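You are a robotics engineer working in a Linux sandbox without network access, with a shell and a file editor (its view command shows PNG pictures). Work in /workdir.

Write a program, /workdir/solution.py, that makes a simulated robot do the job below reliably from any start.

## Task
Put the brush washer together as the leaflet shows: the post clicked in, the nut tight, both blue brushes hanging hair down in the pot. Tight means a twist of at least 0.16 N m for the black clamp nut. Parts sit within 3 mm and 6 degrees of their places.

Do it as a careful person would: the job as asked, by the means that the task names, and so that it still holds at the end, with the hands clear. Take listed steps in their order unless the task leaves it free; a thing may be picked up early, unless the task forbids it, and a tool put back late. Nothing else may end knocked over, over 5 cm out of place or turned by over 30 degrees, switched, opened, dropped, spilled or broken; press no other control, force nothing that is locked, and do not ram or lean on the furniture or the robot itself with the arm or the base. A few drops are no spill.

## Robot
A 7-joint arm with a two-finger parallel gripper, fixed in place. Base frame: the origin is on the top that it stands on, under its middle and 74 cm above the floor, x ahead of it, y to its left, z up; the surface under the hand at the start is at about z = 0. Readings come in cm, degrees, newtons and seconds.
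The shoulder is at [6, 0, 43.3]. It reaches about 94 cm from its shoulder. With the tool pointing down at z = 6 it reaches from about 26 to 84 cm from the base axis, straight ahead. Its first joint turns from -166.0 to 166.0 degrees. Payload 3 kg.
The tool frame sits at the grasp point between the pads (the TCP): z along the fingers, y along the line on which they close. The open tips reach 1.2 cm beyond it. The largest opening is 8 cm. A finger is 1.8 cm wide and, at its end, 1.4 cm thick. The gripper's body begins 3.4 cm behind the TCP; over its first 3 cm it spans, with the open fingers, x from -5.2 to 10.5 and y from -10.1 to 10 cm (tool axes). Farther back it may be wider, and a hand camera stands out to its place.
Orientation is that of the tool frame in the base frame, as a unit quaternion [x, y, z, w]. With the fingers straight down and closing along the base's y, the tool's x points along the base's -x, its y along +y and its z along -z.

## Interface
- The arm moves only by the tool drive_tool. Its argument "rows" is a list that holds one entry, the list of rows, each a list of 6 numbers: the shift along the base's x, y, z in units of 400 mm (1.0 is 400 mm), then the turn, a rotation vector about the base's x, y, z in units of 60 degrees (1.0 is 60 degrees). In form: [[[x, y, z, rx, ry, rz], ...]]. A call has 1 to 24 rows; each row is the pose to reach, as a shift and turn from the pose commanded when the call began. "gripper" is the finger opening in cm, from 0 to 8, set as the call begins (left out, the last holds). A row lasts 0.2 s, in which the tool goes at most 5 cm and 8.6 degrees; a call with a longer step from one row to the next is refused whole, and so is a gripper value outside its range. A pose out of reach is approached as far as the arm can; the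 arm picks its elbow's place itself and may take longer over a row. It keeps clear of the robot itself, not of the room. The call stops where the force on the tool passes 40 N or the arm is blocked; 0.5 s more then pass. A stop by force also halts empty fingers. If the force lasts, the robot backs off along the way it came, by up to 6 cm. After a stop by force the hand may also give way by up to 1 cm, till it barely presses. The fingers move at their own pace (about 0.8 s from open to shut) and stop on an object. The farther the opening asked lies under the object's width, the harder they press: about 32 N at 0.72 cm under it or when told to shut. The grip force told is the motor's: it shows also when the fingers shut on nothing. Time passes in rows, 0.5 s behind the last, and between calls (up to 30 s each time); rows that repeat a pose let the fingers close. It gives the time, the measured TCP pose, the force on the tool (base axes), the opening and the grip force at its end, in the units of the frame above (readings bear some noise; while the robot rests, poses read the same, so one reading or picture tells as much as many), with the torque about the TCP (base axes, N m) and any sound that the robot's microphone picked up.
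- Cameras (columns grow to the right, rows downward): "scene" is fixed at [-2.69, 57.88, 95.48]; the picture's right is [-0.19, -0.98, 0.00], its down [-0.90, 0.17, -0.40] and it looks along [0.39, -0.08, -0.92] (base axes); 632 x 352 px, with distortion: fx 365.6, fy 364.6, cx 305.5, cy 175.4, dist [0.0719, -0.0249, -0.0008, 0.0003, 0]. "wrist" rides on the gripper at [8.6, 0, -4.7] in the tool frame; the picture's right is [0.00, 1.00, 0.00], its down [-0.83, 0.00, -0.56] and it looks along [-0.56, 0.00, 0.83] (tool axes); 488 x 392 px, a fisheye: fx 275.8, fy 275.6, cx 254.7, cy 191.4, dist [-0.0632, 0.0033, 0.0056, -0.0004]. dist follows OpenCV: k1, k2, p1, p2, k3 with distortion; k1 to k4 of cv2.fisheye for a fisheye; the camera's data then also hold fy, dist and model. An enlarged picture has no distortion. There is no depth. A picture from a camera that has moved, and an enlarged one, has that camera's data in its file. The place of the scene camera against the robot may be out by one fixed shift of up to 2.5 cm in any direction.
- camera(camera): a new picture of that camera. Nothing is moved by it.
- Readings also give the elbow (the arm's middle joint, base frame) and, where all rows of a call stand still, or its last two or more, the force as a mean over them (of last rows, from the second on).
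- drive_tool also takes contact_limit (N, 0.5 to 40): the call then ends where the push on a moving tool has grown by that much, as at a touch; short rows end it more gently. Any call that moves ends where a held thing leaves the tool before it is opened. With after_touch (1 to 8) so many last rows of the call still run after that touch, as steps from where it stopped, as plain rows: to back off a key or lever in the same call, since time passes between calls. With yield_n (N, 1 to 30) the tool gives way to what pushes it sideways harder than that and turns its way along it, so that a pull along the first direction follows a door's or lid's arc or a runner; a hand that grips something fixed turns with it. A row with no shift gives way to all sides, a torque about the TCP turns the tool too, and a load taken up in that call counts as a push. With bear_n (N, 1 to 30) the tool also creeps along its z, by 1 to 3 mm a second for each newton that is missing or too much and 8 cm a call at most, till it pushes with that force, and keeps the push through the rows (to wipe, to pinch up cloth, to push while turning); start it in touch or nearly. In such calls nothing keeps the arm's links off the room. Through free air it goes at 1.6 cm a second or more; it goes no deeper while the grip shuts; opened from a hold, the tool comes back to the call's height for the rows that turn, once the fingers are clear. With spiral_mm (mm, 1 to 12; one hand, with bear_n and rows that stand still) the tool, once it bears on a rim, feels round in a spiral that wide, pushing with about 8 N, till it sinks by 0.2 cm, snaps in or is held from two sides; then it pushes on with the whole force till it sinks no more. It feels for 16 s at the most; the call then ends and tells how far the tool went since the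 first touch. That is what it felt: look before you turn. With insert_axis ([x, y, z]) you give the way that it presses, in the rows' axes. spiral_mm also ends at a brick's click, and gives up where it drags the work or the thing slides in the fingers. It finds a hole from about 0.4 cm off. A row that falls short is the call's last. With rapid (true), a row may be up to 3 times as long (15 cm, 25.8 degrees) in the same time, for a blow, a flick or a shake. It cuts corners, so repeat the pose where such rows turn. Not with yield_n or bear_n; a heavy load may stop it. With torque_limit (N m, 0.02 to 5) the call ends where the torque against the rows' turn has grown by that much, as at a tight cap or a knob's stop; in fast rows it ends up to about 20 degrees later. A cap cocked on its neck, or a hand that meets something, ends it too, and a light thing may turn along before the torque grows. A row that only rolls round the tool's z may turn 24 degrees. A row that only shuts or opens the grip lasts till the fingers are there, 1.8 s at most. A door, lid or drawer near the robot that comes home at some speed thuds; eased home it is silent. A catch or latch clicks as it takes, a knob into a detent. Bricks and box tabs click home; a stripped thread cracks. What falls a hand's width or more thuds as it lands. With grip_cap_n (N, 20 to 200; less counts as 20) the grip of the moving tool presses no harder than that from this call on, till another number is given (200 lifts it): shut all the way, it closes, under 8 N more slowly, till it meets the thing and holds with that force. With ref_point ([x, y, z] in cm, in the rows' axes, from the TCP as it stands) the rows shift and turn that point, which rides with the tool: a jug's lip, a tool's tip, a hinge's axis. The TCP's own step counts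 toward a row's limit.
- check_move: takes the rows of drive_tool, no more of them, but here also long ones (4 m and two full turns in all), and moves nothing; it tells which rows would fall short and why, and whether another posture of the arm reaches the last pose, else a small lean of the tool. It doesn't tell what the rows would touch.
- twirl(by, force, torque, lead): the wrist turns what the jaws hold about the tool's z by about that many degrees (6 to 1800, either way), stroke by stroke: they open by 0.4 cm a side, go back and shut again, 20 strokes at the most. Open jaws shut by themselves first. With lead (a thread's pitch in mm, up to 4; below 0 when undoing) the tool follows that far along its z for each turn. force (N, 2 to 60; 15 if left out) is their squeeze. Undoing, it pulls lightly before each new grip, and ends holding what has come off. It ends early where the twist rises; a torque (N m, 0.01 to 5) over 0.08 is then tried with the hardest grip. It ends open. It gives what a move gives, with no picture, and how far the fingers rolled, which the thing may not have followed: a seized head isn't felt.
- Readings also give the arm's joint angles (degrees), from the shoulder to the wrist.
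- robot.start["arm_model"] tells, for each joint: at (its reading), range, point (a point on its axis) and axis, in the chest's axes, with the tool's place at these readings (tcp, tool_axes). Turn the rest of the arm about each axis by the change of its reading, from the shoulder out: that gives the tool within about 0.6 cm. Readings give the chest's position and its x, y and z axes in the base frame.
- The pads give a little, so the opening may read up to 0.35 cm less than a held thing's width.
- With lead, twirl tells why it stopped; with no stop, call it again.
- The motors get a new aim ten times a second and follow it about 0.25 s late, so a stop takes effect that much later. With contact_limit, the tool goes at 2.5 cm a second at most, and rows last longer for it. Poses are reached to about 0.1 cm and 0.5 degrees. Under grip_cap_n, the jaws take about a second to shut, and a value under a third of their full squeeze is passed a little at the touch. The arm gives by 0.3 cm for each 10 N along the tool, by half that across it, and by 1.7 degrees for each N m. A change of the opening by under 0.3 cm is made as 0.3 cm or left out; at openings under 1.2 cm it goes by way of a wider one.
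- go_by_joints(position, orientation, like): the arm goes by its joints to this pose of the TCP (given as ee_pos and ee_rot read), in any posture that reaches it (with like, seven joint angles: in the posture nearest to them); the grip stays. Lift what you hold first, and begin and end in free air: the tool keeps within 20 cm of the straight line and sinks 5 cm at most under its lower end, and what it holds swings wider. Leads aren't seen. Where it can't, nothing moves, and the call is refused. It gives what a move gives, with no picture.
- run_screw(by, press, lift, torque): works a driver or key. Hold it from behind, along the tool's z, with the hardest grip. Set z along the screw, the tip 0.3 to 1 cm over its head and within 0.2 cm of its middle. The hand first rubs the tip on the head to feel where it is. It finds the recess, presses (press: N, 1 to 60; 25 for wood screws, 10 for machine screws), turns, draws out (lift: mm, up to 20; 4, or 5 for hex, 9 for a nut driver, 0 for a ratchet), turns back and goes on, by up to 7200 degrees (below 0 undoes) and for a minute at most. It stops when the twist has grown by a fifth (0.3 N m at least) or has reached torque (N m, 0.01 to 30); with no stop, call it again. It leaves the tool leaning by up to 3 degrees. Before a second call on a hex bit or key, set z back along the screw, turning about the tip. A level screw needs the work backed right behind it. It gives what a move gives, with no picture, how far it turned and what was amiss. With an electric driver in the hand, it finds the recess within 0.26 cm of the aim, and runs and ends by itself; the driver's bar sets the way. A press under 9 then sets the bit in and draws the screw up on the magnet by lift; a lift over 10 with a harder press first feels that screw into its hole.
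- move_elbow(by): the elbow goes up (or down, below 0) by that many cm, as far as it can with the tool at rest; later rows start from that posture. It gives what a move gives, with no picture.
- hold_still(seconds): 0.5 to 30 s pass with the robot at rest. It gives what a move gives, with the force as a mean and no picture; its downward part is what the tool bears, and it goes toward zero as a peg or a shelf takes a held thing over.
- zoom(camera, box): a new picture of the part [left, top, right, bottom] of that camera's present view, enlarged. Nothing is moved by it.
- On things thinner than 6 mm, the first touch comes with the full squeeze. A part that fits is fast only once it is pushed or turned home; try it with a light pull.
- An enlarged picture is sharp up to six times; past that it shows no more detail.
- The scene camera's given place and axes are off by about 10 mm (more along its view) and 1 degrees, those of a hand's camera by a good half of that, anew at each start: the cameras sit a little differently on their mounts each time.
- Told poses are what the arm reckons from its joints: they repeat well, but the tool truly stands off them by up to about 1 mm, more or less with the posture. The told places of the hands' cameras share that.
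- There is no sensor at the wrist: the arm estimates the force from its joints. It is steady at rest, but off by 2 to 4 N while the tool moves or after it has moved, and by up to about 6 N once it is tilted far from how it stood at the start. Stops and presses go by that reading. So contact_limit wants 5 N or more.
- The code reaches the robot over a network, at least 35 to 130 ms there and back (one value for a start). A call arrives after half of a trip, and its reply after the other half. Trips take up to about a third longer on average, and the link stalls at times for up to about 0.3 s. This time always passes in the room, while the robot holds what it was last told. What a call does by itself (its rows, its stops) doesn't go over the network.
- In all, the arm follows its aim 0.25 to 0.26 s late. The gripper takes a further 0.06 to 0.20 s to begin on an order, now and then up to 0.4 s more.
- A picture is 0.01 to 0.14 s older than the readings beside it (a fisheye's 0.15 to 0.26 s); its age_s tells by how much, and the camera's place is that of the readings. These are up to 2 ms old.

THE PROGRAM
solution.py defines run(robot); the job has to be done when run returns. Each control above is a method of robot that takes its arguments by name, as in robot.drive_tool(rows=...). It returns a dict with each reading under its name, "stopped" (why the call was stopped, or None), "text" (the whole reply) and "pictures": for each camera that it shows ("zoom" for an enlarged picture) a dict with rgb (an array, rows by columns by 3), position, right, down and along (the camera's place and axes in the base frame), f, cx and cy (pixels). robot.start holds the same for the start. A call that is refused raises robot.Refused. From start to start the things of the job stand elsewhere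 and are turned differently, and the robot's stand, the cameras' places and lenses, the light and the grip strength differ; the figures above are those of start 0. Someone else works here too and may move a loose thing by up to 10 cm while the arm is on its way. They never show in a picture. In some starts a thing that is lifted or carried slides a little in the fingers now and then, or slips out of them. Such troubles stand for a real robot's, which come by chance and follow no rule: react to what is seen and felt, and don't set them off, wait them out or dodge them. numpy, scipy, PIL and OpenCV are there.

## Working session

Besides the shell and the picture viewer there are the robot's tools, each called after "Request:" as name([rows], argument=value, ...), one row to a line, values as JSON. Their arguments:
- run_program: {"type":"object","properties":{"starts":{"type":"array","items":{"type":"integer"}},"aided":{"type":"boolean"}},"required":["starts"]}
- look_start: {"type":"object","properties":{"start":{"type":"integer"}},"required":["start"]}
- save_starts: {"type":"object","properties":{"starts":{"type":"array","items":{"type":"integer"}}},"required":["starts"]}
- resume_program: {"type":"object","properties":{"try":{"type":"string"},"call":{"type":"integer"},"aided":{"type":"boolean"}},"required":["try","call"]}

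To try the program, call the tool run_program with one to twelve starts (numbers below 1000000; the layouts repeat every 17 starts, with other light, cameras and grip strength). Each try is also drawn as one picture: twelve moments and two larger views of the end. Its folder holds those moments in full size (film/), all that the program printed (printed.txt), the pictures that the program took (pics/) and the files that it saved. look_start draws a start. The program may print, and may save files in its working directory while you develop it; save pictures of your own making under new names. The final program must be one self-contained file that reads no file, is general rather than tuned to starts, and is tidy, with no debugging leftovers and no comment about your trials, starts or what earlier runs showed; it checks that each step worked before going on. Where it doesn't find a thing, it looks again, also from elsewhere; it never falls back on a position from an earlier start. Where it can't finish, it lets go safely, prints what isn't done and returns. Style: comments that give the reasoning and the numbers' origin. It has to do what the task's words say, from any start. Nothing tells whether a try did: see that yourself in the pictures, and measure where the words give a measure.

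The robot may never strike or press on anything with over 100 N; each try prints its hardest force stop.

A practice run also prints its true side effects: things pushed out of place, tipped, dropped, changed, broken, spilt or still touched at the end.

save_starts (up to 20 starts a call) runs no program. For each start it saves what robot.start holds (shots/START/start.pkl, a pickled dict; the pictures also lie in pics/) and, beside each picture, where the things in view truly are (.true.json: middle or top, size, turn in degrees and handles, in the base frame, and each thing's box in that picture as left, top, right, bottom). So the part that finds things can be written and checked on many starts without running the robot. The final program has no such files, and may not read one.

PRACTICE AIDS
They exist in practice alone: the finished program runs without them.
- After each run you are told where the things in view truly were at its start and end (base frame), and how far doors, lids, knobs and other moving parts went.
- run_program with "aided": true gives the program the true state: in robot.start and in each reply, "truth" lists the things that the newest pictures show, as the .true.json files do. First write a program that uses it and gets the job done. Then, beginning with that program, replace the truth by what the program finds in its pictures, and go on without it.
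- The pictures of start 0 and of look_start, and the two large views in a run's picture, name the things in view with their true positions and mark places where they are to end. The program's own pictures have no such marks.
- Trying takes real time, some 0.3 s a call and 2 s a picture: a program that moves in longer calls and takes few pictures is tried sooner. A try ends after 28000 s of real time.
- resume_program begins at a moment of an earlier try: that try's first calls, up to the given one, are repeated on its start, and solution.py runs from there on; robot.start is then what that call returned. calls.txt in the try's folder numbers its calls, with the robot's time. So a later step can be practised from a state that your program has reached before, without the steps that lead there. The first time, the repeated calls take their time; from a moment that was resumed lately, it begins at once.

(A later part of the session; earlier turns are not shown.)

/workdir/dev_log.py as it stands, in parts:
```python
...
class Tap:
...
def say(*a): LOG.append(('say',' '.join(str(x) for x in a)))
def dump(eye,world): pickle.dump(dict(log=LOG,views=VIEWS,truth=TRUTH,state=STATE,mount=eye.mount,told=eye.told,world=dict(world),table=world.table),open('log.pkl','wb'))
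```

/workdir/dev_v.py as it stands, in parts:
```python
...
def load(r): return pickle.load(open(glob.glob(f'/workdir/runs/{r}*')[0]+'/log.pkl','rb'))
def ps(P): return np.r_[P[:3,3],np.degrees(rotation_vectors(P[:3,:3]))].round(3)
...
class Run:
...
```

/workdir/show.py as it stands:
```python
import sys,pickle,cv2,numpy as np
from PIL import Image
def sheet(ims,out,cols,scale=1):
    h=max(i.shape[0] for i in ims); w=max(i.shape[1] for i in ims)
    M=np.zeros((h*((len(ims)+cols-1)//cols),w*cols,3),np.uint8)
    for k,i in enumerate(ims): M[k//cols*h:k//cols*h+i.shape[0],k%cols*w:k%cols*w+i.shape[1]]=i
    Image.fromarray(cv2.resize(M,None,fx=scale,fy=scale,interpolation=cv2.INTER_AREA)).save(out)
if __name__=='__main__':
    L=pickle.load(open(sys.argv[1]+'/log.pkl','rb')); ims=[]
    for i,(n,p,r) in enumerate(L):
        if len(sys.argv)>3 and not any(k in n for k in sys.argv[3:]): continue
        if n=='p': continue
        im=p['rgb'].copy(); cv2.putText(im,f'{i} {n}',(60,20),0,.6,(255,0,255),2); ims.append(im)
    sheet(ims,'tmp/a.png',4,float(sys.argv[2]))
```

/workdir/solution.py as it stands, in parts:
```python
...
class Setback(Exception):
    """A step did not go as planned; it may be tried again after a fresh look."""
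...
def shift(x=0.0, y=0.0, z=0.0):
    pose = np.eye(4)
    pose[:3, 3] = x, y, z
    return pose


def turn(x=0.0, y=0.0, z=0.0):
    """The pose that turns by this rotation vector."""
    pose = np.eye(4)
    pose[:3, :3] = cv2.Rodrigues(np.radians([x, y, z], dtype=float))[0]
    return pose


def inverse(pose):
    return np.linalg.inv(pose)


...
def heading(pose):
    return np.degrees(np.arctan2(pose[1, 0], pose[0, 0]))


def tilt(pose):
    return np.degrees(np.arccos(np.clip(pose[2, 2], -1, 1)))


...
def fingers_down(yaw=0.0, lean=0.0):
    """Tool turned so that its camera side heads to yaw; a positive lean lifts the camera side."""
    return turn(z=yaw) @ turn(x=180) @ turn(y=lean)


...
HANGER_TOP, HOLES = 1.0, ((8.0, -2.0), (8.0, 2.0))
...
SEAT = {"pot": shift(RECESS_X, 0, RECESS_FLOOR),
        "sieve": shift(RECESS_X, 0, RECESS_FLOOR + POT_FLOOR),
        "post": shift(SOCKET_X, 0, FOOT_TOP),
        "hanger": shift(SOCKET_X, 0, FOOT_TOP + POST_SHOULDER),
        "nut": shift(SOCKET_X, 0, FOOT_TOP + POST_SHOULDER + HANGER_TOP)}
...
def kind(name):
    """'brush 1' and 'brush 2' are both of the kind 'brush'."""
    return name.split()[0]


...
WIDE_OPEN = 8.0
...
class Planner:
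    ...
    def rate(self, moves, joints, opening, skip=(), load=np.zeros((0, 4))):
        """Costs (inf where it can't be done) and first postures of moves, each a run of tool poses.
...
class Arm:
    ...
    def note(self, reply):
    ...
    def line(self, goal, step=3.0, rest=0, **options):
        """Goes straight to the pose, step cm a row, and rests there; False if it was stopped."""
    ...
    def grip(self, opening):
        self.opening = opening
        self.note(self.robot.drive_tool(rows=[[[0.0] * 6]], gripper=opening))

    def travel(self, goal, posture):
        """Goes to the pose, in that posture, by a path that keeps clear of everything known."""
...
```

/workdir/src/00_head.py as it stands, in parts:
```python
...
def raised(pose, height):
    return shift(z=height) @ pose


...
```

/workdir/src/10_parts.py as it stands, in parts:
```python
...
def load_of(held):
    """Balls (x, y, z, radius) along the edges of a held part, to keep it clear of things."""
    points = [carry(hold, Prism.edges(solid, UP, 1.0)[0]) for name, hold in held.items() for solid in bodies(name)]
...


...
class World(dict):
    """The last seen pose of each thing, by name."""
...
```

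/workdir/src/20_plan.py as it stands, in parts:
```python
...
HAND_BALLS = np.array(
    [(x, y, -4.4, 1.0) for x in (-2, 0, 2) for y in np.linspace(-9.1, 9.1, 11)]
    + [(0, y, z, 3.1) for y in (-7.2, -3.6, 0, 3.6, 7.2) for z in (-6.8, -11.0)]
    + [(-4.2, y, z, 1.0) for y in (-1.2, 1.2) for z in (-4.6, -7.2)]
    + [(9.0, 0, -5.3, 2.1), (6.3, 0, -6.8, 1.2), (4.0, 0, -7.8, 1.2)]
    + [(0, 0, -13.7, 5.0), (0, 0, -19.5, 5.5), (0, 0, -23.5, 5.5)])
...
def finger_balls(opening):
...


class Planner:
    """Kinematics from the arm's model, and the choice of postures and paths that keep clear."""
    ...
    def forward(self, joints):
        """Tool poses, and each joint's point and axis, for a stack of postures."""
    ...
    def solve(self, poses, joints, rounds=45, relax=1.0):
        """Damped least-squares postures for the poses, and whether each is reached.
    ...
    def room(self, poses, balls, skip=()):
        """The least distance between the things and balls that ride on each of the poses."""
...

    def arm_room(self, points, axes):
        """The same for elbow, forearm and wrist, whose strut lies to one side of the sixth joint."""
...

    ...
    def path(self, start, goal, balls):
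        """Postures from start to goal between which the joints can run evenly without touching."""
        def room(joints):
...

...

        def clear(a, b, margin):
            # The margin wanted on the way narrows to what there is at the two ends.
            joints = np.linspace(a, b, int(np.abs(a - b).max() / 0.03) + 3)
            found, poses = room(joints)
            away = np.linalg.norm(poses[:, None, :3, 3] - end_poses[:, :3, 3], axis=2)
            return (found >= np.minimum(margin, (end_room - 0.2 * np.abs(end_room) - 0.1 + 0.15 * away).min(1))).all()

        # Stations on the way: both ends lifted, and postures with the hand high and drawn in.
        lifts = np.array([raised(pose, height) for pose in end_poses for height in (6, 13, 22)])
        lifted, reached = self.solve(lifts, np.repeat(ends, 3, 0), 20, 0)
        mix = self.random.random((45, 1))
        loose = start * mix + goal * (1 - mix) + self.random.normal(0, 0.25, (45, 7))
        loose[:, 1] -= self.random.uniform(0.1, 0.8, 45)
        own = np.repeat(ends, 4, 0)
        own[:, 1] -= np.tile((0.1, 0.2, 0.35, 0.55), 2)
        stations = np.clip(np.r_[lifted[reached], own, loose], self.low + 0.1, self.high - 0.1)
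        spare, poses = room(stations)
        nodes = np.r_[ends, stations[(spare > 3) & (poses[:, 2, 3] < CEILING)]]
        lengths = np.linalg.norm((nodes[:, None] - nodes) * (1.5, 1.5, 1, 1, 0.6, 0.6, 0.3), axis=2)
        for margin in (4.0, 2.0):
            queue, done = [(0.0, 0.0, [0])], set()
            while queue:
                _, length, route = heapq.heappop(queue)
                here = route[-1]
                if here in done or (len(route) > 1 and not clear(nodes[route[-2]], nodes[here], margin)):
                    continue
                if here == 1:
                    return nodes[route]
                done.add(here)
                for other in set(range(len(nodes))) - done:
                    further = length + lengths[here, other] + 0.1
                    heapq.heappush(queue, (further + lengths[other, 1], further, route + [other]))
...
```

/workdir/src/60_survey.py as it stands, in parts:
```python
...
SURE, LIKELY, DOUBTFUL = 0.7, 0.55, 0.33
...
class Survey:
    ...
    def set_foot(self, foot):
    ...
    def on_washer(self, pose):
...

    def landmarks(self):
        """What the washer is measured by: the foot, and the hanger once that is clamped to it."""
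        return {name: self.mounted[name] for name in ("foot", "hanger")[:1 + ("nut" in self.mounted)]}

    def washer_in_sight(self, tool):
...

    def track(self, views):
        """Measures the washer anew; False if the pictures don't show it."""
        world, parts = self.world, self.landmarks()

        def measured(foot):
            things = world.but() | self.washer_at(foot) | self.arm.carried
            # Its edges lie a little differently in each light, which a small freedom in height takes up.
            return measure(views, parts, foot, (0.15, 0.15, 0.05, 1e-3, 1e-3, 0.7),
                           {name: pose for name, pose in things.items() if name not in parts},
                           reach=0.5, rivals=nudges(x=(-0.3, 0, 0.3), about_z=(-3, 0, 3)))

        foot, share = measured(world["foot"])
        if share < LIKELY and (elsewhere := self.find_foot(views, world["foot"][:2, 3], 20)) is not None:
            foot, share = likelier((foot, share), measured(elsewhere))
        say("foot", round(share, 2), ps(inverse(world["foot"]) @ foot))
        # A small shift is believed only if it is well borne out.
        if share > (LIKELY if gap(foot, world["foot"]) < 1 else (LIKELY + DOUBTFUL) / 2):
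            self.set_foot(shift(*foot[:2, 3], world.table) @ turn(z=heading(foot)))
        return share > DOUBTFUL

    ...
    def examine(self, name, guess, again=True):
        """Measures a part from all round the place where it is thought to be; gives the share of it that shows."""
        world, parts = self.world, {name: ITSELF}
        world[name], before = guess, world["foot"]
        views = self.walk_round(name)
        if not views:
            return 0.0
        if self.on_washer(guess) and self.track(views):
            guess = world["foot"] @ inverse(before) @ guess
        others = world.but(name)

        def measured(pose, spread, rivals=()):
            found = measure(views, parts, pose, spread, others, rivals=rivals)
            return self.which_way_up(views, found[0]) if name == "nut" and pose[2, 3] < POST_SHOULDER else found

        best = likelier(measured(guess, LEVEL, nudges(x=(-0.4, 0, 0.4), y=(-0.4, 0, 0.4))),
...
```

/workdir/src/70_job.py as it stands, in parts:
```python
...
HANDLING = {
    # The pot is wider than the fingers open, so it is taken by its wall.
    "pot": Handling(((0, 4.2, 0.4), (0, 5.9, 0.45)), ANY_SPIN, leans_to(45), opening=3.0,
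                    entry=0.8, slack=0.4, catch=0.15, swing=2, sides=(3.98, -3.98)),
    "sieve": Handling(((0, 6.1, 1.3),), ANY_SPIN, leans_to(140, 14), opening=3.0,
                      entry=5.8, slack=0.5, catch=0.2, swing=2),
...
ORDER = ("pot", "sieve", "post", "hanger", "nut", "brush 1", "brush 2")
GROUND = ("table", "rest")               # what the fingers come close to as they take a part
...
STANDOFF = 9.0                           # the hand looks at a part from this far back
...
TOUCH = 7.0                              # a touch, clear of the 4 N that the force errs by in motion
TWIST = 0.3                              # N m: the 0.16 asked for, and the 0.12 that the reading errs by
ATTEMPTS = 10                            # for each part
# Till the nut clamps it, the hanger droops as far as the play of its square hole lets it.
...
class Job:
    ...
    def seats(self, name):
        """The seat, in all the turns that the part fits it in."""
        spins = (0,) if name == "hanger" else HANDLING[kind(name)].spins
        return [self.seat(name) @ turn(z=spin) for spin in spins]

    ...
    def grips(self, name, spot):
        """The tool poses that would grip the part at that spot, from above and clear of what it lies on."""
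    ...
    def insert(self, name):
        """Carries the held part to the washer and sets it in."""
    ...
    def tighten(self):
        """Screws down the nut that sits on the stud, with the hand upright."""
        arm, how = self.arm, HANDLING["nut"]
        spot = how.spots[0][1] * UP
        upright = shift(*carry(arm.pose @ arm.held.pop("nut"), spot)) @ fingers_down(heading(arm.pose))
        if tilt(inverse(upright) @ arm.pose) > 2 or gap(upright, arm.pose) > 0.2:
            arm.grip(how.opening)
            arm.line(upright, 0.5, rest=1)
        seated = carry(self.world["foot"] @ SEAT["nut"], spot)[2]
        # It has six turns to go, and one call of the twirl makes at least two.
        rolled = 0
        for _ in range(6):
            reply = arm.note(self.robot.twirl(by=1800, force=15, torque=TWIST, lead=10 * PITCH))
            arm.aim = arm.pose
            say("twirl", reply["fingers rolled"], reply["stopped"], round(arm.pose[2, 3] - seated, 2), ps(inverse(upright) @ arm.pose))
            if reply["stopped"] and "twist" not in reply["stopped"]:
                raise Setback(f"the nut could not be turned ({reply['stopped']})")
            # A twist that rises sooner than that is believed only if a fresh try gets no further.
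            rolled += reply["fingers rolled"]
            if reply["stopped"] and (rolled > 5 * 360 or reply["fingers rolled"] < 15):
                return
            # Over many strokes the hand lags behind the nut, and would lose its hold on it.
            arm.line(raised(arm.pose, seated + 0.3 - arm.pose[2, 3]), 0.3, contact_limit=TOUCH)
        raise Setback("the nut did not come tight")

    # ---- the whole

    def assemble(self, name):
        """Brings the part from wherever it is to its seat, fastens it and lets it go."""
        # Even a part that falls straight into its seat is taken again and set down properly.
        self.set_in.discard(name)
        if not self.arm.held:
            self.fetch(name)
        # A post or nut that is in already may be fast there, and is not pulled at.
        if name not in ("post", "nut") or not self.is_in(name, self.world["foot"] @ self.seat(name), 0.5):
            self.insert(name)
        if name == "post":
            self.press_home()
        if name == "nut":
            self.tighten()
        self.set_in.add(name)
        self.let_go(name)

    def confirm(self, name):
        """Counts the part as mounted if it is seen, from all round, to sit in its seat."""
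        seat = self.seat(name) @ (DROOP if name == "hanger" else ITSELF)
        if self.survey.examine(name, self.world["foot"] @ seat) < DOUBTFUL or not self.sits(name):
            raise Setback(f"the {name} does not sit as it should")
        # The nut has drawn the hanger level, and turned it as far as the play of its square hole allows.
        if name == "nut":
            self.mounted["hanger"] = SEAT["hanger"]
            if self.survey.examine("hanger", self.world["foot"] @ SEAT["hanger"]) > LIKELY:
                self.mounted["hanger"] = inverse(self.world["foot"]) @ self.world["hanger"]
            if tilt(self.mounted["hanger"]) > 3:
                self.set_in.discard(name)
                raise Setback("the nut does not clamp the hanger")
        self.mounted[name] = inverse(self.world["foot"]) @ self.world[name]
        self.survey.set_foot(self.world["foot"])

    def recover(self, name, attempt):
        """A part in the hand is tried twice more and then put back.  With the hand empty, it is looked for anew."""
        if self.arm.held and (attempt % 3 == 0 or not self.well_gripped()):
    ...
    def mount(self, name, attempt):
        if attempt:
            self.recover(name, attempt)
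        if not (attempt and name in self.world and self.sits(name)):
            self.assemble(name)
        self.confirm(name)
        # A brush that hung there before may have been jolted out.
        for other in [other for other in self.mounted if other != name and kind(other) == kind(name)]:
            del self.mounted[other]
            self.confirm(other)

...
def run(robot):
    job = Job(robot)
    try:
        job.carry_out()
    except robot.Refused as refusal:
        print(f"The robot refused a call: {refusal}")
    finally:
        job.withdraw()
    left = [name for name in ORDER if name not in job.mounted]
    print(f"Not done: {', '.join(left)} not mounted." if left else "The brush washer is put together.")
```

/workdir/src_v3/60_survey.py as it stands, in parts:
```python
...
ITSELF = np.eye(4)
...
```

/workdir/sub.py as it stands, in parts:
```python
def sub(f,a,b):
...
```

```bash
cd /workdir && python - <<'EOF'
from sub import sub
sub('20_plan.py','''        # Stations on the way: both ends lifted, and postures with the hand high and drawn in.
        lifts = np.array([raised(pose, height) for pose in end_poses for height in (6, 13, 22)])
        lifted, reached = self.solve(lifts, np.repeat(ends, 3, 0), 20, 0)
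''','''        # Stations on the way: at several heights over the straight line, and with the hand high and drawn in.
        even, heights = np.linspace(start, goal, 5), (0, 3, 7, 13, 22)
        direct = self.forward(even)[0]
        direct[:, :3, 3] = np.linspace(*end_poses[:, :3, 3], len(even))
        lifts = np.array([raised(pose, height) for pose in direct for height in heights])
        lifted, reached = self.solve(lifts, np.repeat(even, len(heights), 0), 20, 0)
''')
sub('20_plan.py','''        lengths = np.linalg.norm((nodes[:, None] - nodes) * (1.5, 1.5, 1, 1, 0.6, 0.6, 0.3), axis=2)
''','''        lengths = np.linalg.norm((nodes[:, None] - nodes) * (1.5, 1.5, 1, 1, 0.6, 0.6, 0.3), axis=2)
        # A short way for the hand is also a low one, from which a part that slips doesn't fall or roll far.
        halfway = self.forward((nodes[:, None] + nodes).reshape(-1, 7) / 2)[0][:, :3, 3].reshape(*lengths.shape, 3)
        halves = np.linalg.norm(halfway - halfway.diagonal().T, axis=2)
        lengths += 0.1 * (halves + halves.T)
''')
EOF
python tmp/pathtest.py; python tmp/pathtest.py free
```

```text
time 0.18 each, fails 0
brush   old 127 rise mean 4.0 p90 14.1 max 38.4 | side mean 5.1 p90 14.7 max 23.9 | extra 11.8 legs 2.6
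brush   new 127 rise mean 2.3 p90 10.0 max 20.6 | side mean 1.4 p90 3.5 max 10.3 | extra 4.7 legs 2.4
hanger  old 47 rise mean 2.1 p90 6.9 max 14.6 | side mean 3.7 p90 8.7 max 18.5 | extra 7.2 legs 2.1
hanger  new 47 rise mean 0.6 p90 1.2 max 7.2 | side mean 1.4 p90 3.0 max 5.5 | extra 1.4 legs 1.6
nut     old 34 rise mean 1.4 p90 6.4 max 14.0 | side mean 3.9 p90 6.5 max 16.4 | extra 9.0 legs 2.5
nut     new 34 rise mean 0.4 p90 0.7 max 9.4 | side mean 0.9 p90 1.9 max 5.2 | extra 2.8 legs 2.3
post    old 32 rise mean 8.2 p90 13.2 max 19.6 | side mean 6.4 p90 16.8 max 20.0 | extra 16.5 legs 2.2
post    new 32 rise mean 5.2 p90 9.3 max 12.9 | side mean 2.3 p90 5.8 max 7.1 | extra 5.2 legs 2.4
pot     old 33 rise mean 4.2 p90 5.6 max 12.2 | side mean 3.4 p90 3.9 max 20.6 | extra 6.6 legs 2.2
pot     new 33 rise mean 2.4 p90 2.5 max 2.8 | side mean 0.6 p90 1.1 max 3.5 | extra 1.1 legs 2.0
sieve   old 33 rise mean 5.9 p90 6.8 max 18.5 | side mean 3.9 p90 5.5 max 16.5 | extra 10.9 legs 2.3
sieve   new 33 rise mean 2.4 p90 2.4 max 7.0 | side mean 1.3 p90 1.4 max 12.8 | extra 1.7 legs 2.0
brush [29.2 14.6 47.4  3. ] [19.2  3.7 28.7  3. ] ('027_start211', 449)
brush [13.7 11.8 24.6  3. ] [17.3  7.4 27.6  3. ] ('027_start217', 376)
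brush [38.4 23.9 73.3  5. ] [20.6  4.  26.6  3. ] ('032_start508', 398)
brush [27.1 11.5 43.9  2. ] [20.6  0.9 25.   4. ] ('032_start506', 412)
brush [29.8  4.9 38.1  3. ] [19.3  3.3 21.5  3. ] ('032_start500', 511)
nut [ 8.1  4.3 22.2  2. ] [ 9.4  1.2 20.7  2. ] ('027_start209', 383)
noway 026_start200 2
noway 026_start205 84
time 0.05 each, fails 2
none    old 433 rise mean 0.1 p90 0.0 max 25.1 | side mean 2.0 p90 5.0 max 34.0 | extra 1.9 legs 1.7
none    new 433 rise mean 0.1 p90 0.0 max 16.6 | side mean 1.4 p90 3.3 max 27.6 | extra 1.1 legs 1.2
none [ 5.9 16.3 24.7  3. ] [16.6  2.  27.   3. ] ('027_start212', 85)
none [ 0.  34.  38.7  4. ] [ 0.  27.6 26.3  2. ] ('026_start205', 68)
none [25.1  3.5 46.1  3. ] [13.   0.3 20.7  2. ] ('032_start500', 72)
none [ 0.   9.1 10.9  3. ] [ 0.   9.1 10.9  1. ] ('032_start502', 237)
none [ 2.7 10.7 20.2  3. ] [0.9 4.9 8.6 2. ] ('027_start216', 79)
none [ 2.3  7.7 20.7  3. ] [0.  3.5 7.  2. ] ('027_start210', 470)
```

```bash
cd /workdir && cat > tmp/p2.py <<'EOF'
import sys,time; sys.path.insert(0,'.')
from dev_v import *
C=pickle.load(open('tmp/carries.pkl','rb')); st=pickle.load(open('shots/0/start.pkl','rb'))
for c in C:
    if (c['run'],c['n']) in(('026_start200',2),('026_start205',84)) or ('sieve' in c['held'] and c['run'][-3:] in('203','611')):
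        w=World(); w.update(c['world']); w.table=c['table']; pl=Planner(st,w); L=load_of(c['held']); balls=np.r_[HAND_BALLS,finger_balls(c['width']),L]
        J=np.array([c['start']]+c['legs']); P,pts,ax=pl.forward(J); print(c['run'],c['n'],list(w)); print(np.degrees(J).round(), P[:,:3,3].round(1), pl.room(P,balls).round(1), pl.arm_room(pts,ax).round(1),sep='\n')
        for k in range(4):
            try: r=pl.path(c['start'],c['legs'][-1],balls); print('  ',pl.forward(r)[0][:,:3,3].round(0).tolist())
            except NoWay: print('   noway')
EOF
python tmp/p2.py; grep -n "chest" shots/0/*.json | head -2; python -c "
import pickle
for s in (0,13,1):
    d=pickle.load(open(f'shots/{s}/start.pkl','rb')); print(d['chest position'],d['arm_model']['range'])"
```

```text
026_start200 2 ['robot', 'unknown']
[[129.   3. -15. 113.   1.  65. 114.]
 [122.   1. -28. 129.   4.  55. 101.]
 [127. -22. -22. 114.  -6.  66. 106.]
 [131. -45. -17.  99. -16.  76. 111.]
 [136. -58.  -9.  97.  15.  85.  65.]
 [133. -69.  19. 118.  10.  74.  17.]
 [131. -79.  48. 139.   5.  62. -30.]
 [123. -34.  29. 135.  13.  91. -15.]]
[[-17.5  51.7  45. ]
 [  1.5  50.4  34.9]
 [ -3.5  50.5  65.3]
 [  3.8  34.9  92.3]
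 [ -3.2  14.3  98.5]
 [-20.5  -0.4  86.4]
 [-29.7  -5.6  65.9]
 [-25.8  12.   50. ]]
[21.  19.2 20.4 12.8  6.4  8.8 18.6  2.3]
[ 3.6 10.8  7.4 12.4 18.6 17.7 17.1  2.2]
   noway
   noway
   noway
   noway
026_start203 159 ['robot', 'foot', 'leaflet', 'wall', 'rest', 'pot', 'hanger', 'block', 'post', 'brush 1', 'brush 2', 'nut']
[[  19.   64.    2.   63.  -11.   40. -152.]
 [  19.   58.    3.   66.  -11.   44. -153.]
 [  26.   42.   -2.  100.  -11.   25. -151.]
 [  34.   27.   -8.  134.  -12.    6. -148.]]
[[82.  27.8 14.7]
 [82.  27.8 20.7]
 [70.5 28.6 17.7]
 [55.4 24.8 16.2]]
[ 8.5 13.8  9.8  3.2]
[17.  17.  17.6 14.6]
   [[82.0, 28.0, 15.0], [69.0, 26.0, 18.0], [55.0, 25.0, 16.0]]
   [[82.0, 28.0, 15.0], [69.0, 26.0, 18.0], [55.0, 25.0, 16.0]]
   [[82.0, 28.0, 15.0], [69.0, 26.0, 18.0], [55.0, 25.0, 16.0]]
   [[82.0, 28.0, 15.0], [69.0, 26.0, 18.0], [55.0, 25.0, 16.0]]
026_start205 84 ['robot', 'unknown', 'foot']
[[ 14. -29.   1. 135.   0.  89.  -0.]
 [ 57. -52. -24. 138.  -7. 104.   6.]
 [ 86. -62.  -3. 126.  -7. 104. -11.]
 [116. -71.  19. 115.  -7. 104. -28.]
 [122. -72.  26. 127.  20.  96. -22.]
 [128. -74.  33. 140.  46.  88. -16.]
 [125. -36.  32. 135.  14.  92. -17.]]
[[ 38.9   8.8  50. ]
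 [ 28.5  10.4  55.6]
 [ 11.5  19.6  70.8]
 [ -8.4   5.5  80.8]
 [-20.5  -0.   70.1]
 [-27.3  -7.7  60.9]
 [-26.8   8.9  50. ]]
[20.8 18.4 13.2  8.2  6.1 12.1  3.4]
[12.6 19.  11.3 17.6 17.5 17.3  5.2]
   noway
   noway
   noway
   noway
[0.02, 0.01, 43.3] [[-164.0, 164.0], [-99.0, 99.0], [-164.0, 164.0], [6.0, 174.0], [-164.0, 164.0], [-33.0, 179.0], [-209.0, 119.0]]
[0.02, 0.0, 43.29] [[-164.0, 164.0], [-99.0, 99.0], [-164.0, 164.0], [6.0, 174.0], [-164.0, 164.0], [-33.0, 179.0], [-209.0, 119.0]]
[-0.02, 0.01, 43.27] [[-164.0, 164.0], [-99.0, 99.0], [-164.0, 164.0], [6.0, 174.0], [-164.0, 164.0], [-33.0, 179.0], [-209.0, 119.0]]grep: shots/0/*.json: No such file or directory
```

```bash
cd /workdir && python - <<'EOF'
from sub import sub
sub('60_survey.py','''    def landmarks(self):
        """What the washer is measured by: the foot, and the hanger once that is clamped to it."""
        return {name: self.mounted[name] for name in ("foot", "hanger")[:1 + ("nut" in self.mounted)]}
''','''    def landmarks(self, doubted=None):
        """What the washer is measured by: the foot, and the hanger if that is clamped to it and not in doubt."""
        names = ("foot", "hanger") if "nut" in self.mounted else ("foot",)
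        return {name: self.mounted[name] for name in names if name != doubted}
''')
sub('60_survey.py','''    def track(self, views):
        """Measures the washer anew; False if the pictures don't show it."""
        world, parts = self.world, self.landmarks()
''','''    def track(self, views, doubted=None):
        """Measures the washer anew; False if the pictures don't show it."""
        world, parts = self.world, self.landmarks(doubted)
''')
sub('60_survey.py','''self.on_washer(guess) and self.track(views):''','''self.on_washer(guess) and self.track(views, name):''')
sub('70_job.py','''        spins = (0,) if name == "hanger" else HANDLING[kind(name)].spins
''','''        # Tightening the nut drags the hanger round by about 0.6 degrees, so it is set that far the other way.
        spins = (0.6,) if name == "hanger" else HANDLING[kind(name)].spins
''')
sub('70_job.py','''ATTEMPTS = 10 ''','''SQUARE = 1.4                             # a hanger turned that far takes its brushes 2 mm off their places
ATTEMPTS = 10 ''')
sub('70_job.py','''        raise Setback("the nut did not come tight")
''','''        raise Setback("the nut did not come tight")

    def twist_hanger(self, angle):
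        """Twists the clamped hanger by its narrow end and retightens the nut, with the camera away from the brushes."""
        arm, stroke = self.arm, 24
        on_hanger = self.world["hanger"] @ shift(z=HANGER_TOP + 0.2) @ fingers_down(180)
        on_nut = raised(on_hanger, HANDLING["nut"].spots[0][1] - 0.2) @ turn(z=-stroke / 2)
        above, twisted = raised(on_hanger, STANDOFF), on_hanger @ turn(z=-angle)
        costs, postures = self.planner.rate([[above, on_hanger, twisted, on_nut, on_nut @ turn(z=stroke)]],
                                            arm.joints, WIDE_OPEN)
        if np.isinf(costs[0]):
            return
        arm.grip(WIDE_OPEN)
        arm.travel(above, postures[0])
        if arm.line(on_hanger, 0.5, rest=1, contact_limit=TOUCH):
            arm.grip(0)
            arm.line(twisted, rest=2)
            arm.grip(HANDLING["nut"].opening)
            arm.line(on_nut, 0.5, rest=1)
            # With a light squeeze the fingers would slide round a nut that is nearly tight.
            arm.note(self.robot.twirl(by=stroke, force=40, torque=TWIST))
            say("snug", arm.reply["fingers rolled"], arm.reply["stopped"], arm.reply["moment"])
            arm.aim = arm.pose
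        arm.line(raised(arm.aim, STANDOFF), 1.5)

    def square_hanger(self):
        """Measures the clamped hanger, and turns it back if the play of its square hole has let it go askew."""
        for gain in range(1, 6):
            if self.survey.examine("hanger", self.world["foot"] @ SEAT["hanger"]) > LIKELY:
                self.mounted["hanger"] = inverse(self.world["foot"]) @ self.world["hanger"]
            self.survey.set_foot(self.world["foot"])
            askew = heading(self.mounted["hanger"])
            say("askew", round(askew, 2), round(tilt(self.mounted["hanger"]), 2))
            if abs(askew) < SQUARE or gain == 5:
                return
            # The hand gives by 2 degrees before the hanger follows, and then it may slide in the fingers.
            self.twist_hanger(-np.sign(askew) * min(2 + gain * abs(askew), 12))
''')
sub('70_job.py','''        # The nut has drawn the hanger level, and turned it as far as the play of its square hole allows.
        if name == "nut":
            self.mounted["hanger"] = SEAT["hanger"]
            if self.survey.examine("hanger", self.world["foot"] @ SEAT["hanger"]) > LIKELY:
                self.mounted["hanger"] = inverse(self.world["foot"]) @ self.world["hanger"]
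            if tilt(self.mounted["hanger"]) > 3:
''','''        # A tight nut draws the hanger level.
        if name == "nut":
            self.mounted["hanger"] = SEAT["hanger"]
            self.square_hanger()
            if tilt(self.mounted["hanger"]) > 3:
''')
sub('70_job.py','''            self.assemble(name)
        self.confirm(name)
''','''            self.assemble(name)
        if kind(name) == "brush":
            self.square_hanger()
        self.confirm(name)
''')
sub('70_job.py','''    left = [name for name in ORDER if name not in job.mounted]
    print(f"Not done: {', '.join(left)} not mounted." if left else "The brush washer is put together.")''',
'''    left = [f"the {name} is not mounted" for name in ORDER if name not in job.mounted]
    if abs(heading(job.mounted.get("hanger", ITSELF))) > SQUARE:
        left.append("the hanger stands askew")
    print(f"Not done: {', '.join(left)}." if left else "The brush washer is put together.")''')
EOF
cat dev_run_drop.py; cat > dev_run_twist.py <<'EOF'
_as=Job.assemble; _n=[0]
def _assemble(self,name):
    _as(self,name)
    k=int(self.robot.start['ee_pos'][0]*100)%4
    if name==('brush 1','brush 2')[k%2] and not _n[0]:
        _n[0]=1; sign=(1,-1)[k//2]
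        for _ in range(2): self.twist_hanger(sign*12)
        say('TWISTED',name,sign)
Job.assemble=_assemble
_run=run; _ji=Job.__init__
def _j(s,robot): _ji(s,robot); robot.job=s
Job.__init__=_j
def run(robot):
    robot=Tap(robot); t0=time.process_time()
    try: _run(robot)
    except Exception as e: say(traceback.format_exc()); print(repr(e))
    say('cpu',round(time.process_time()-t0)); dump(robot.job.eye,robot.job.world)
EOF
sh mk.sh dev_run_twist.py; grep -n "def run" solution.py
```

```text
_run=run; _ji=Job.__init__
def _j(s,robot): _ji(s,robot); robot.job=s
Job.__init__=_j
def run(robot):
    robot=Tap(robot); t0=time.process_time()
    try: _run(robot)
    except Exception as e: say(traceback.format_exc()); print(repr(e))
    say('cpu',round(time.process_time()-t0)); dump(robot.job.eye,robot.job.world)
DROP=["nut"]; SEED=7
1924:def run(robot):
1987:def run(robot):
```

Request:
run_program(starts=[600,602,606,608,609,611], aided=true)

```text
start 600: the program ran to its end; ended at 1217 s after 750 calls; force stops 0; side effects: none; picture: runs/044_start600/film.png
truly, at the start (base frame, cm): brush washer foot middle [48.1, 22.4, 0.9], turned -139.0 degrees; steel rinsing pot middle [30.7, 17.1, 3.0], turned 61.0 degrees; rinsing sieve middle [49.5, -10.6, 3.5], turned 56.0 degrees; red brush hanger middle [64.0, 35.6, 0.5], turned -145.0 degrees; blue wash brush middle [35.7, 3.2, 1.6], turned -27.0 degrees; blue wash brush middle [39.9, 1.0, 1.6], turned -27.0 degrees; square washer post middle [39.6, 35.2, 7.3], turned -142.0 degrees; black clamp nut middle [61.5, 15.9, 0.7], turned 106.0 degrees; small peg block middle [39.6, 35.2, 1.0], turned -142.0 degrees; double brush rest middle [37.5, 1.6, 0.8], turned -118.0 degrees; leaflet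 middle [87.1, 32.8, 13.3], turned -136.0 degrees
truly, at the end (base frame, cm): brush washer foot middle [48.0, 22.4, 0.9], turned -139.0 degrees; steel rinsing pot middle [46.1, 20.8, 4.0], turned -78.0 degrees; rinsing sieve middle [46.2, 20.7, 4.9], turned 96.0 degrees; red brush hanger middle [49.0, 23.4, 12.3], turned -141.0 degrees; blue wash brush middle [47.2, 19.5, 12.8], turned 130.0 degrees; blue wash brush middle [44.7, 22.5, 12.8], turned -66.0 degrees; square washer post middle [52.1, 26.0, 7.1], turned -139.0 degrees; black clamp nut middle [52.1, 26.0, 13.5], turned 71.0 degrees
Setback: the pot has moved.
Setback: the nut did not go into its place.
Not done: the hanger stands askew.

start 602: the program ran to its end; ended at 683 s after 406 calls; force stops 0; side effects: none; picture: runs/044_start602/film.png
truly, at the start (base frame, cm): brush washer foot middle [71.3, 16.4, 0.9], turned -82.0 degrees; steel rinsing pot middle [55.6, 53.5, 3.0], turned 89.0 degrees; rinsing sieve middle [56.6, 18.7, 3.5], turned 159.0 degrees; red brush hanger middle [31.0, 20.4, 0.5], turned 13.0 degrees; blue wash brush middle [72.5, 35.4, 1.6], turned 97.0 degrees; blue wash brush middle [71.9, 40.1, 1.6], turned 97.0 degrees; square washer post middle [43.7, 27.2, 7.3], turned -14.0 degrees; black clamp nut middle [50.8, 35.2, 0.7], turned 153.0 degrees; small peg block middle [43.7, 27.2, 1.0], turned -14.0 degrees
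truly, at the end (base frame, cm): brush washer foot middle [71.3, 16.4, 0.9], turned -82.0 degrees; steel rinsing pot middle [71.8, 13.9, 4.0], turned 65.0 degrees; rinsing sieve middle [71.9, 14.1, 4.9], turned 161.0 degrees; red brush hanger middle [31.0, 20.4, 0.5], turned 13.0 degrees; blue wash brush middle [72.5, 35.4, 1.6], turned 97.0 degrees; blue wash brush middle [71.9, 40.1, 1.6], turned 97.0 degrees; square washer post middle [43.7, 27.2, 7.3], turned -14.0 degrees; black clamp nut middle [50.8, 35.2, 0.7], turned 153.0 degrees
Setback: the sieve slipped out of the fingers.
Setback: the sieve can't be gripped where it is.
Setback: the sieve can't be gripped where it is.
Setback: the sieve can't be gripped where it is.
Setback: the sieve can't be gripped where it is.
Setback: the sieve can't be gripped where it is.
Setback: the sieve can't be gripped where it is.
Setback: the sieve can't be gripped where it is.
Setback: the sieve can't be gripped where it is.
Setback: the sieve can't be gripped where it is.
Not done: the sieve is not mounted, the post is not mounted, the hanger is not mounted, the nut is not mounted, the brush 1 is not mounted, the brush 2 is not mounted.

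start 606: the program ran to its end; ended at 1051 s after 595 calls; force stops 0; side effects: none; picture: runs/044_start606/film.png
truly, at the start (base frame, cm): brush washer foot middle [52.1, 17.9, 0.9], turned 82.0 degrees; steel rinsing pot middle [29.7, 9.4, 3.0], turned 115.0 degrees; rinsing sieve middle [45.3, 2.1, 3.5], turned -107.0 degrees; red brush hanger middle [77.0, 28.0, 0.5], turned -151.0 degrees; blue wash brush middle [48.9, -9.2, 1.6], turned -21.0 degrees; blue wash brush middle [53.4, -10.9, 1.6], turned -21.0 degrees; square washer post middle [59.0, 34.1, 7.3], turned -162.0 degrees; black clamp nut middle [72.8, 39.0, 0.7], turned 46.0 degrees; double brush rest middle [50.9, -10.6, 0.8], turned -111.0 degrees
truly, at the end (base frame, cm): brush washer foot middle [52.1, 17.9, 0.9], turned 81.0 degrees; steel rinsing pot middle [52.5, 20.4, 4.0], turned -133.0 degrees; rinsing sieve middle [52.5, 20.4, 4.9], turned -86.0 degrees; red brush hanger middle [52.0, 16.4, 12.3], turned 80.0 degrees; blue wash brush middle [50.7, 20.7, 12.8], turned -100.0 degrees; blue wash brush middle [54.6, 19.8, 12.8], turned -103.0 degrees; square washer post middle [51.3, 12.4, 7.1], turned 172.0 degrees; black clamp nut middle [51.3, 12.4, 13.5], turned 18.0 degrees
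The brush washer is put together.

start 608: the program ran to its end; ended at 854 s after 544 calls; force stops 0; side effects: none; picture: runs/044_start608/film.png
truly, at the start (base frame, cm): brush washer foot middle [13.7, 49.8, 0.9], turned 94.0 degrees; steel rinsing pot middle [15.8, 31.7, 3.0], turned -89.0 degrees; rinsing sieve middle [-0.6, 39.9, 3.5], turned 155.0 degrees; red brush hanger middle [1.5, 74.7, 0.5], turned -85.0 degrees; blue wash brush middle [34.6, 36.3, 1.6], turned 36.0 degrees; blue wash brush middle [38.5, 39.1, 1.6], turned 36.0 degrees; square washer post middle [6.4, 64.3, 7.3], turned -84.0 degrees; black clamp nut middle [25.3, 67.2, 0.7], turned -55.0 degrees; double brush rest middle [36.9, 37.2, 0.8], turned -54.0 degrees; small peg block middle [6.4, 64.3, 1.0], turned -84.0 degrees
truly, at the end (base frame, cm): brush washer foot middle [13.7, 49.8, 0.9], turned 94.0 degrees; steel rinsing pot middle [13.5, 52.3, 4.0], turned -86.0 degrees; rinsing sieve middle [13.5, 52.3, 4.9], turned 157.0 degrees; red brush hanger middle [13.8, 48.3, 12.3], turned 94.0 degrees; blue wash brush middle [15.6, 52.4, 12.8], turned 170.0 degrees; blue wash brush middle [11.6, 52.2, 12.8], turned 4.0 degrees; square washer post middle [14.1, 44.3, 7.1], turned -86.0 degrees; black clamp nut middle [14.1, 44.3, 13.5], turned -76.0 degrees
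Setback: the sieve slipped out of the fingers.
The brush washer is put together.

start 609: the program ran to its end; ended at 889 s after 559 calls; force stops 0; side effects: none; picture: runs/044_start609/film.png
truly, at the start (base frame, cm): brush washer foot middle [46.8, -25.2, 0.9], turned -159.0 degrees; steel rinsing pot middle [28.2, -10.7, 3.0], turned -41.0 degrees; rinsing sieve middle [24.8, -24.6, 3.5], turned 159.0 degrees; red brush hanger middle [74.6, -21.8, 0.5], turned -155.0 degrees; blue wash brush middle [20.4, -34.6, 1.6], turned -75.0 degrees; blue wash brush middle [21.7, -39.2, 1.6], turned -75.0 degrees; square washer post middle [50.0, -9.2, 7.3], turned 161.0 degrees; black clamp nut middle [61.1, -35.7, 0.7], turned -71.0 degrees; double brush rest middle [20.5, -37.0, 0.8], turned -165.0 degrees
truly, at the end (base frame, cm): brush washer foot middle [46.8, -25.2, 0.9], turned -159.0 degrees; steel rinsing pot middle [44.5, -26.2, 4.0], turned 100.0 degrees; rinsing sieve middle [44.5, -26.1, 4.9], turned -179.0 degrees; red brush hanger middle [48.2, -24.7, 12.3], turned -158.0 degrees; blue wash brush middle [45.3, -28.0, 12.8], turned 6.0 degrees; blue wash brush middle [43.8, -24.3, 12.8], turned 22.0 degrees; square washer post middle [51.9, -23.2, 7.1], turned 111.0 degrees; black clamp nut middle [51.9, -23.2, 13.5], turned -99.0 degrees
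Setback: the nut is not between the fingers.
The brush washer is put together.

start 611: the program ran to its end; ended at 851 s after 542 calls; force stops 0; side effects: none; picture: runs/044_start611/film.png
truly, at the start (base frame, cm): brush washer foot middle [55.5, 22.2, 0.9], turned 97.0 degrees; steel rinsing pot middle [54.1, 41.5, 3.0], turned 26.0 degrees; rinsing sieve middle [87.6, 23.1, 3.5], turned 155.0 degrees; red brush hanger middle [30.4, 37.8, 0.5], turned -37.0 degrees; blue wash brush middle [70.9, 35.1, 1.6], turned 90.0 degrees; blue wash brush middle [70.9, 39.9, 1.6], turned 90.0 degrees; square washer post middle [39.3, 19.9, 7.3], turned -35.0 degrees; black clamp nut middle [30.1, 13.9, 0.7], turned -50.0 degrees; small peg block middle [39.3, 19.9, 1.0], turned -35.0 degrees
truly, at the end (base frame, cm): brush washer foot middle [55.6, 22.3, 0.9], turned 97.0 degrees; steel rinsing pot middle [55.3, 24.7, 4.0], turned 3.0 degrees; rinsing sieve middle [55.3, 24.7, 4.9], turned -48.0 degrees; red brush hanger middle [55.7, 20.8, 12.3], turned 97.0 degrees; blue wash brush middle [53.3, 24.4, 12.8], turned -7.0 degrees; blue wash brush middle [57.2, 25.0, 12.8], turned -83.0 degrees; square washer post middle [56.3, 16.8, 7.1], turned 7.0 degrees; black clamp nut middle [56.3, 16.8, 13.5], turned 171.0 degrees
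The brush washer is put together.
```

```bash
cd /workdir && python score.py '044*'; python ev.py '044*' askew snug TWIST 'examine hanger' | cut -c1-150; python ev.py 044_start602 85-200 | cut -c1-170
```

```text
044_600 ok   pot 0.04 sie 0.11 pos 0.04 han 0.10 nut 0.07 y-2 b 0.34 b 0.26 1217s cpu 154 | the pot has moved ; the nut did not go into its place | brush brush
044_602 BAD  pot 0.15 sie 0.31 pos 27.37 han 41.88 nut 27.03 y-85 b 24.01/90 b 28.28/90 683s cpu 251 | the sieve slipped out of the fingers ; the sieve can't be gripped where it is ; the sieve can't be gripped where it is ; the sieve can't be gripped where it is ; the sieve can't be gripped where it is ; the sieve can't be gripped where it is ; the sieve can't be gripped where it is ; the sieve can't be gripped where it is ; the sieve can't be gripped where it is ; the sieve can't be gripped where it is | 
044_606 ok   pot 0.03 sie 0.03 pos 0.10 han 0.15 nut 0.11 y-1 b 0.18 b 0.30 1051s cpu 150 |  | hanger brush
044_608 ok   pot 0.03 sie 0.03 pos 0.03 han 0.06 nut 0.06 y0 b 0.09 b 0.08 854s cpu 108 | the sieve slipped out of the fingers | hanger hanger brush brush
044_609 ok   pot 0.11 sie 0.03 pos 0.04 han 0.06 nut 0.06 y1 b 0.13 b 0.09 889s cpu 123 | the nut is not between the fingers | 
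044_611 ok   pot 0.08 sie 0.08 pos 0.06 han 0.10 nut 0.08 y0 b 0.15 b 0.09 851s cpu 84 |  | pot hanger brush
# 044_start600 table -0.06
275 v94 examine hanger 0.84 [-0.03 -0.01 0.11 0.11 -0.16 -0.27] 
475 v168 examine hanger 0.84 [0.01 0.02 0.06 0.06 0.09 -1.19] 
475 v168 askew -1.19 0.11 
527 v185 examine hanger 0.81 [-0.01 0.02 0.05 0.01 0.02 -1.11] 
527 v185 askew -1.11 0.02 
600 v209 snug 1.0 the twist at the wrist rose to the torque asked for [0.29 -0.39 -0.17] 
609 v209 snug 1.0 the twist at the wrist rose to the torque asked for [0.32 -0.2 -0.14] 
610 v209 TWISTED brush 2 -1 
623 v215 examine hanger 0.77 [0.01 0.04 0.13 0.64 0.41 -2.5] 
623 v215 askew -2.5 0.76 
633 v215 snug 1.0 the twist at the wrist rose to the torque asked for [0.24 -0.23 -0.16] 
647 v221 examine hanger 0.84 [0.0 0.01 0.08 0.33 0.25 -2.46] 
647 v221 askew -2.46 0.41 
657 v221 snug 1.0 the twist at the wrist rose to the torque asked for [0.26 -0.26 -0.2] 
671 v227 examine hanger 0.81 [0.0 0.01 0.1 0.56 0.32 -2.31] 
671 v227 askew -2.31 0.65 
681 v227 snug 1.0 the twist at the wrist rose to the torque asked for [0.2 -0.34 -0.24] 
695 v233 examine hanger 0.89 [0.01 0.02 0.11 0.53 0.31 -2.22] 
695 v233 askew -2.22 0.62 
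705 v233 snug 1.0 the twist at the wrist rose to the torque asked for [0.07 -0.21 -0.26] 
719 v239 examine hanger 0.8 [0.02 -0.02 0.12 0.98 0.14 -1.59] 
719 v239 askew -1.59 0.99 
# 044_start602 table -0.03
# 044_start606 table -0.04
247 v92 examine hanger 0.76 [-0.05 -0.1 0.08 -0.04 -0.06 0.18] 
314 v118 examine hanger 0.76 [-0.04 -0.06 0.06 -0.02 0.04 -0.79] 
314 v118 askew -0.79 0.04 
373 v138 snug 1.0 the twist at the wrist rose to the torque asked for [-0.16 -0.12 0.36] 
382 v138 snug 1.0 the twist at the wrist rose to the torque asked for [-0.04 0.11 0.03] 
383 v138 TWISTED brush 1 -1 
397 v144 examine hanger 0.72 [-0.04 0.04 0.13 0.58 0.36 -2.64] 
397 v144 askew -2.64 0.68 
406 v144 snug 1.0 the twist at the wrist rose to the torque asked for [0.07 0.11 0.12] 
421 v150 examine hanger 0.69 [-0.05 0.03 0.13 0.06 0.47 -2.61] 
421 v150 askew -2.61 0.47 
430 v150 snug 1.0 the twist at the wrist rose to the torque asked for [-0.04 -0.13 0.14] 
445 v156 examine hanger 0.71 [-0.04 0.02 0.13 -0.15 0.46 -2.44] 
445 v156 askew -2.44 0.48 
454 v156 snug 1.0 the twist at the wrist rose to the torque asked for [-0.02 -0.1 0.12] 
469 v162 examine hanger 0.58 [-0.03 -0.03 0.11 -0.95 0.49 -1.52] 
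469 v162 askew -1.52 1.07 
478 v162 snug 2.0 the twist at the wrist rose to the torque asked for [-0.05 -0.03 0.29] 
493 v168 examine hanger 0.56 [-0.03 0.0 0.08 -0.02 0.08 -1.6] 
493 v168 askew -1.6 0.09 
567 v199 examine hanger 0.72 [0.0 -0.07 0.14 -0.67 1.29 -1.05] 
567 v199 askew -1.05 1.45 
# 044_start608 table -0.05
292 v108 examine hanger 0.84 [-0.05 -0.05 0.08 -0.07 -0.2 0.38] 
359 v134 examine hanger 0.83 [-0.05 -0.02 0.05 0.02 -0.01 -0.39] 
359 v134 askew -0.39 0.02 
421 v158 examine hanger 0.85 [-0.03 -0.03 0.05 -0.05 -0.04 -0.58] 
421 v158 askew -0.58 0.06 
492 v182 snug 14.0 the twist at the wrist rose to the torque asked for [-0.01 -0.11 0.0] 
501 v182 snug 14.0 the twist at the wrist rose to the torque asked for [0.27 -0.01 -0.09] 
502 v182 TWISTED brush 2 1 
515 v188 examine hanger 0.81 [-0.04 -0.03 0.05 -0.06 -0.06 -0.21] 
515 v188 askew -0.21 0.09 
# 044_start609 table 0.00
250 v91 examine hanger 0.82 [-0.03 0.0 0.11 0.02 -0.23 -0.32] 
376 v138 examine hanger 0.82 [-0.02 0.02 0.07 -0.04 -0.07 -1.1] 
376 v138 askew -1.1 0.08 
432 v155 snug 14.0 the twist at the wrist rose to the torque asked for [0.13 -0.32 0.04] 
441 v155 snug 14.0 the twist at the wrist rose to the torque asked for [0.06 0.05 0.04] 
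442 v155 TWISTED brush 1 1 
456 v161 examine hanger 0.79 [-0.02 0.03 0.09 -0.01 -0.06 0.53] 
456 v161 askew 0.53 0.06 
530 v191 examine hanger 0.75 [-0.02 0.02 0.07 -0.03 -0.03 0.5] 
530 v191 askew 0.5 0.04 
# 044_start611 table -0.06
243 v91 examine hanger 0.88 [-0.02 0.03 0.1 0.01 -0.14 -0.16] 
313 v117 examine hanger 0.81 [-0.0 0.04 0.09 0.02 0.05 -0.86] 
313 v117 askew -0.86 0.05 
412 v150 snug 1.0 the twist at the wrist rose to the torque asked for [0.58 -0.21 -0.11] 
421 v150 snug 1.0 the twist at the wrist rose to the torque asked for [0.37 -0.29 -0.08] 
422 v150 TWISTED brush 1 1 
436 v156 examine hanger 0.75 [-0.0 0.03 0.1 0.02 0.06 0.01] 
436 v156 askew 0.01 0.06 
514 v186 examine hanger 0.84 [0.0 0.02 0.09 -0.03 0.02 0.15] 
514 v186 askew 0.15 0.04 
# 044_start602 table -0.03
90 v30 sight sieve 0.81 [0.02 0.05 -0.02 -0.04 0.04 0.08] 
95 v32 near sieve 0.81 0.82 [-0.01 0.0 -0.02 -0.02 0.05 0.0] 
97 v32 width sieve 1.39 [ 0.08 -3.24  1.32]  H(-0.02 0.08 0.06) t0
100 v34 bias 0.81 [-0.01 -0.01 -0.0 0.23 -0.15 0.0]  H(-0.02 0.08 0.05) t0
104 v36 hold sieve 0.81 0.86 1.39 [-0.0 0.0 -0.0 -0.07 -0.0 -0.0]  H(-0.05 0.01 0.08) t0
106 v36 setback the sieve slipped out of the fingers 
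106 v36 == sieve 1 
124 v41 foot 0.92 [0.0 -0.03 -0.0 -0.0 0.0 0.02]  F(0.00 -0.07 -0.25)
139 v47 foot 0.81 [0.02 0.0 0.02 -0.0 0.0 0.07]  F(0.01 -0.08 -0.18)
139 v47 try sieve 0.63 [-0.09 0.13 -0.03 0.01 -0.01 0.0] 
139 v47 examine sieve 0.63 [-0.09 0.13 -0.03 0.01 -0.01 0.0] 
139 v47 plan sieve [] [] 
139 v47 plan sieve [] [] 
139 v47 plan sieve [] [] 
139 v47 setback the sieve can't be gripped where it is 
139 v47 == sieve 2 
157 v52 foot 0.92 [0.0 0.01 0.0 -0.0 0.0 -0.17]  F(0.02 -0.08 -0.35)
172 v58 foot 0.85 [-0.03 0.01 0.01 0.0 -0.0 0.11]  F(0.02 -0.06 -0.24)
172 v58 try sieve 0.58 [-0.06 0.11 -0.01 0.02 -0.04 0.01] 
172 v58 examine sieve 0.58 [-0.06 0.11 -0.01 0.02 -0.04 0.01] 
172 v58 plan sieve [] [] 
172 v58 plan sieve [] [] 
172 v58 plan sieve [] [] 
172 v58 setback the sieve can't be gripped where it is 
172 v58 == sieve 3 
190 v63 foot 0.93 [-0.03 0.03 -0.0 0.0 0.0 -0.12]  F(0.04 -0.03 -0.36)
```

```bash
cd /workdir && cat > tmp/p3.py <<'EOF'
import sys; sys.path.insert(0,'.')
from dev_v import *
say=lambda *a:print(*a)
import dev_v; dev_v.say=say
R=Run('044_start602'); st=pickle.load(open('shots/7/start.pkl','rb'))
class Rb: start=st; Refused=Exception
job=Job(Rb); job.world.update(R.world); job.world.table=R.table
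print(ps(inverse(job.world['foot'])@job.world['sieve']),ps(inverse(job.world['foot'])@job.world['pot']))
spot=HANDLING['sieve'].spots[0]; tools=job.grips('sieve',spot); print(len(tools))
T=np.array(tools); pl=job.planner
print('hand',pl.room(T,HAND_BALLS).max(),'fingers',pl.room(T,finger_balls(3.0),('sieve',*GROUND)).max())
EOF
python tmp/p3.py; grep -n "class Cup" -A8 src_v3/10_parts.py src_v3/00_head.py src_v5/00_head.py 2>/dev/null | head -40; grep -n "how.opening, (name" src_v*/70_job.py | cut -c1-200
```

```text
[ 2.427  0.11   1.388  0.059  0.028 -0.001] [2.498 0.118 0.991 0.163 0.022 0.009]
84
hand 2.4499999999999984 fingers -0.7443859825163297
src_v3/10_parts.py:94:class Cup(Rod):
src_v3/10_parts.py-95-    """A rod that is open at its top, so that what is in it shows through its mouth."""
src_v3/10_parts.py-96-
src_v3/10_parts.py-97-    def hides(self, points, eye):
src_v3/10_parts.py-98-        mouth = points + (eye - points) * ((self.top - points[:, 2:]) / (eye[2] - points[:, 2:] + 1e-9))
src_v3/10_parts.py-99-        return super().hides(points, eye) & (np.maximum(self.beside(points), self.beside(mouth)) > 0)
src_v3/10_parts.py-100-
src_v3/10_parts.py-101-
src_v3/10_parts.py-102-# ---------------------------------------------------------------- the parts
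src_v1/70_job.py:89:                                            self.arm.joints, how.opening, (name, "block", "rest"))
src_v5/70_job.py:129:                                             for tool in tools], self.arm.joints, how.opening, (name, *GROUND))
src_v6/70_job.py:129:                                             for tool in tools], self.arm.joints, how.opening, (name, *GROUND))
src_v7/70_job.py:130:                                             for tool in tools], self.arm.joints, how.opening, (name, *GROUND))
src_v8_drag/70_job.py:131:                                             for tool in tools], self.arm.joints, how.opening, (name, *GROUND))
```

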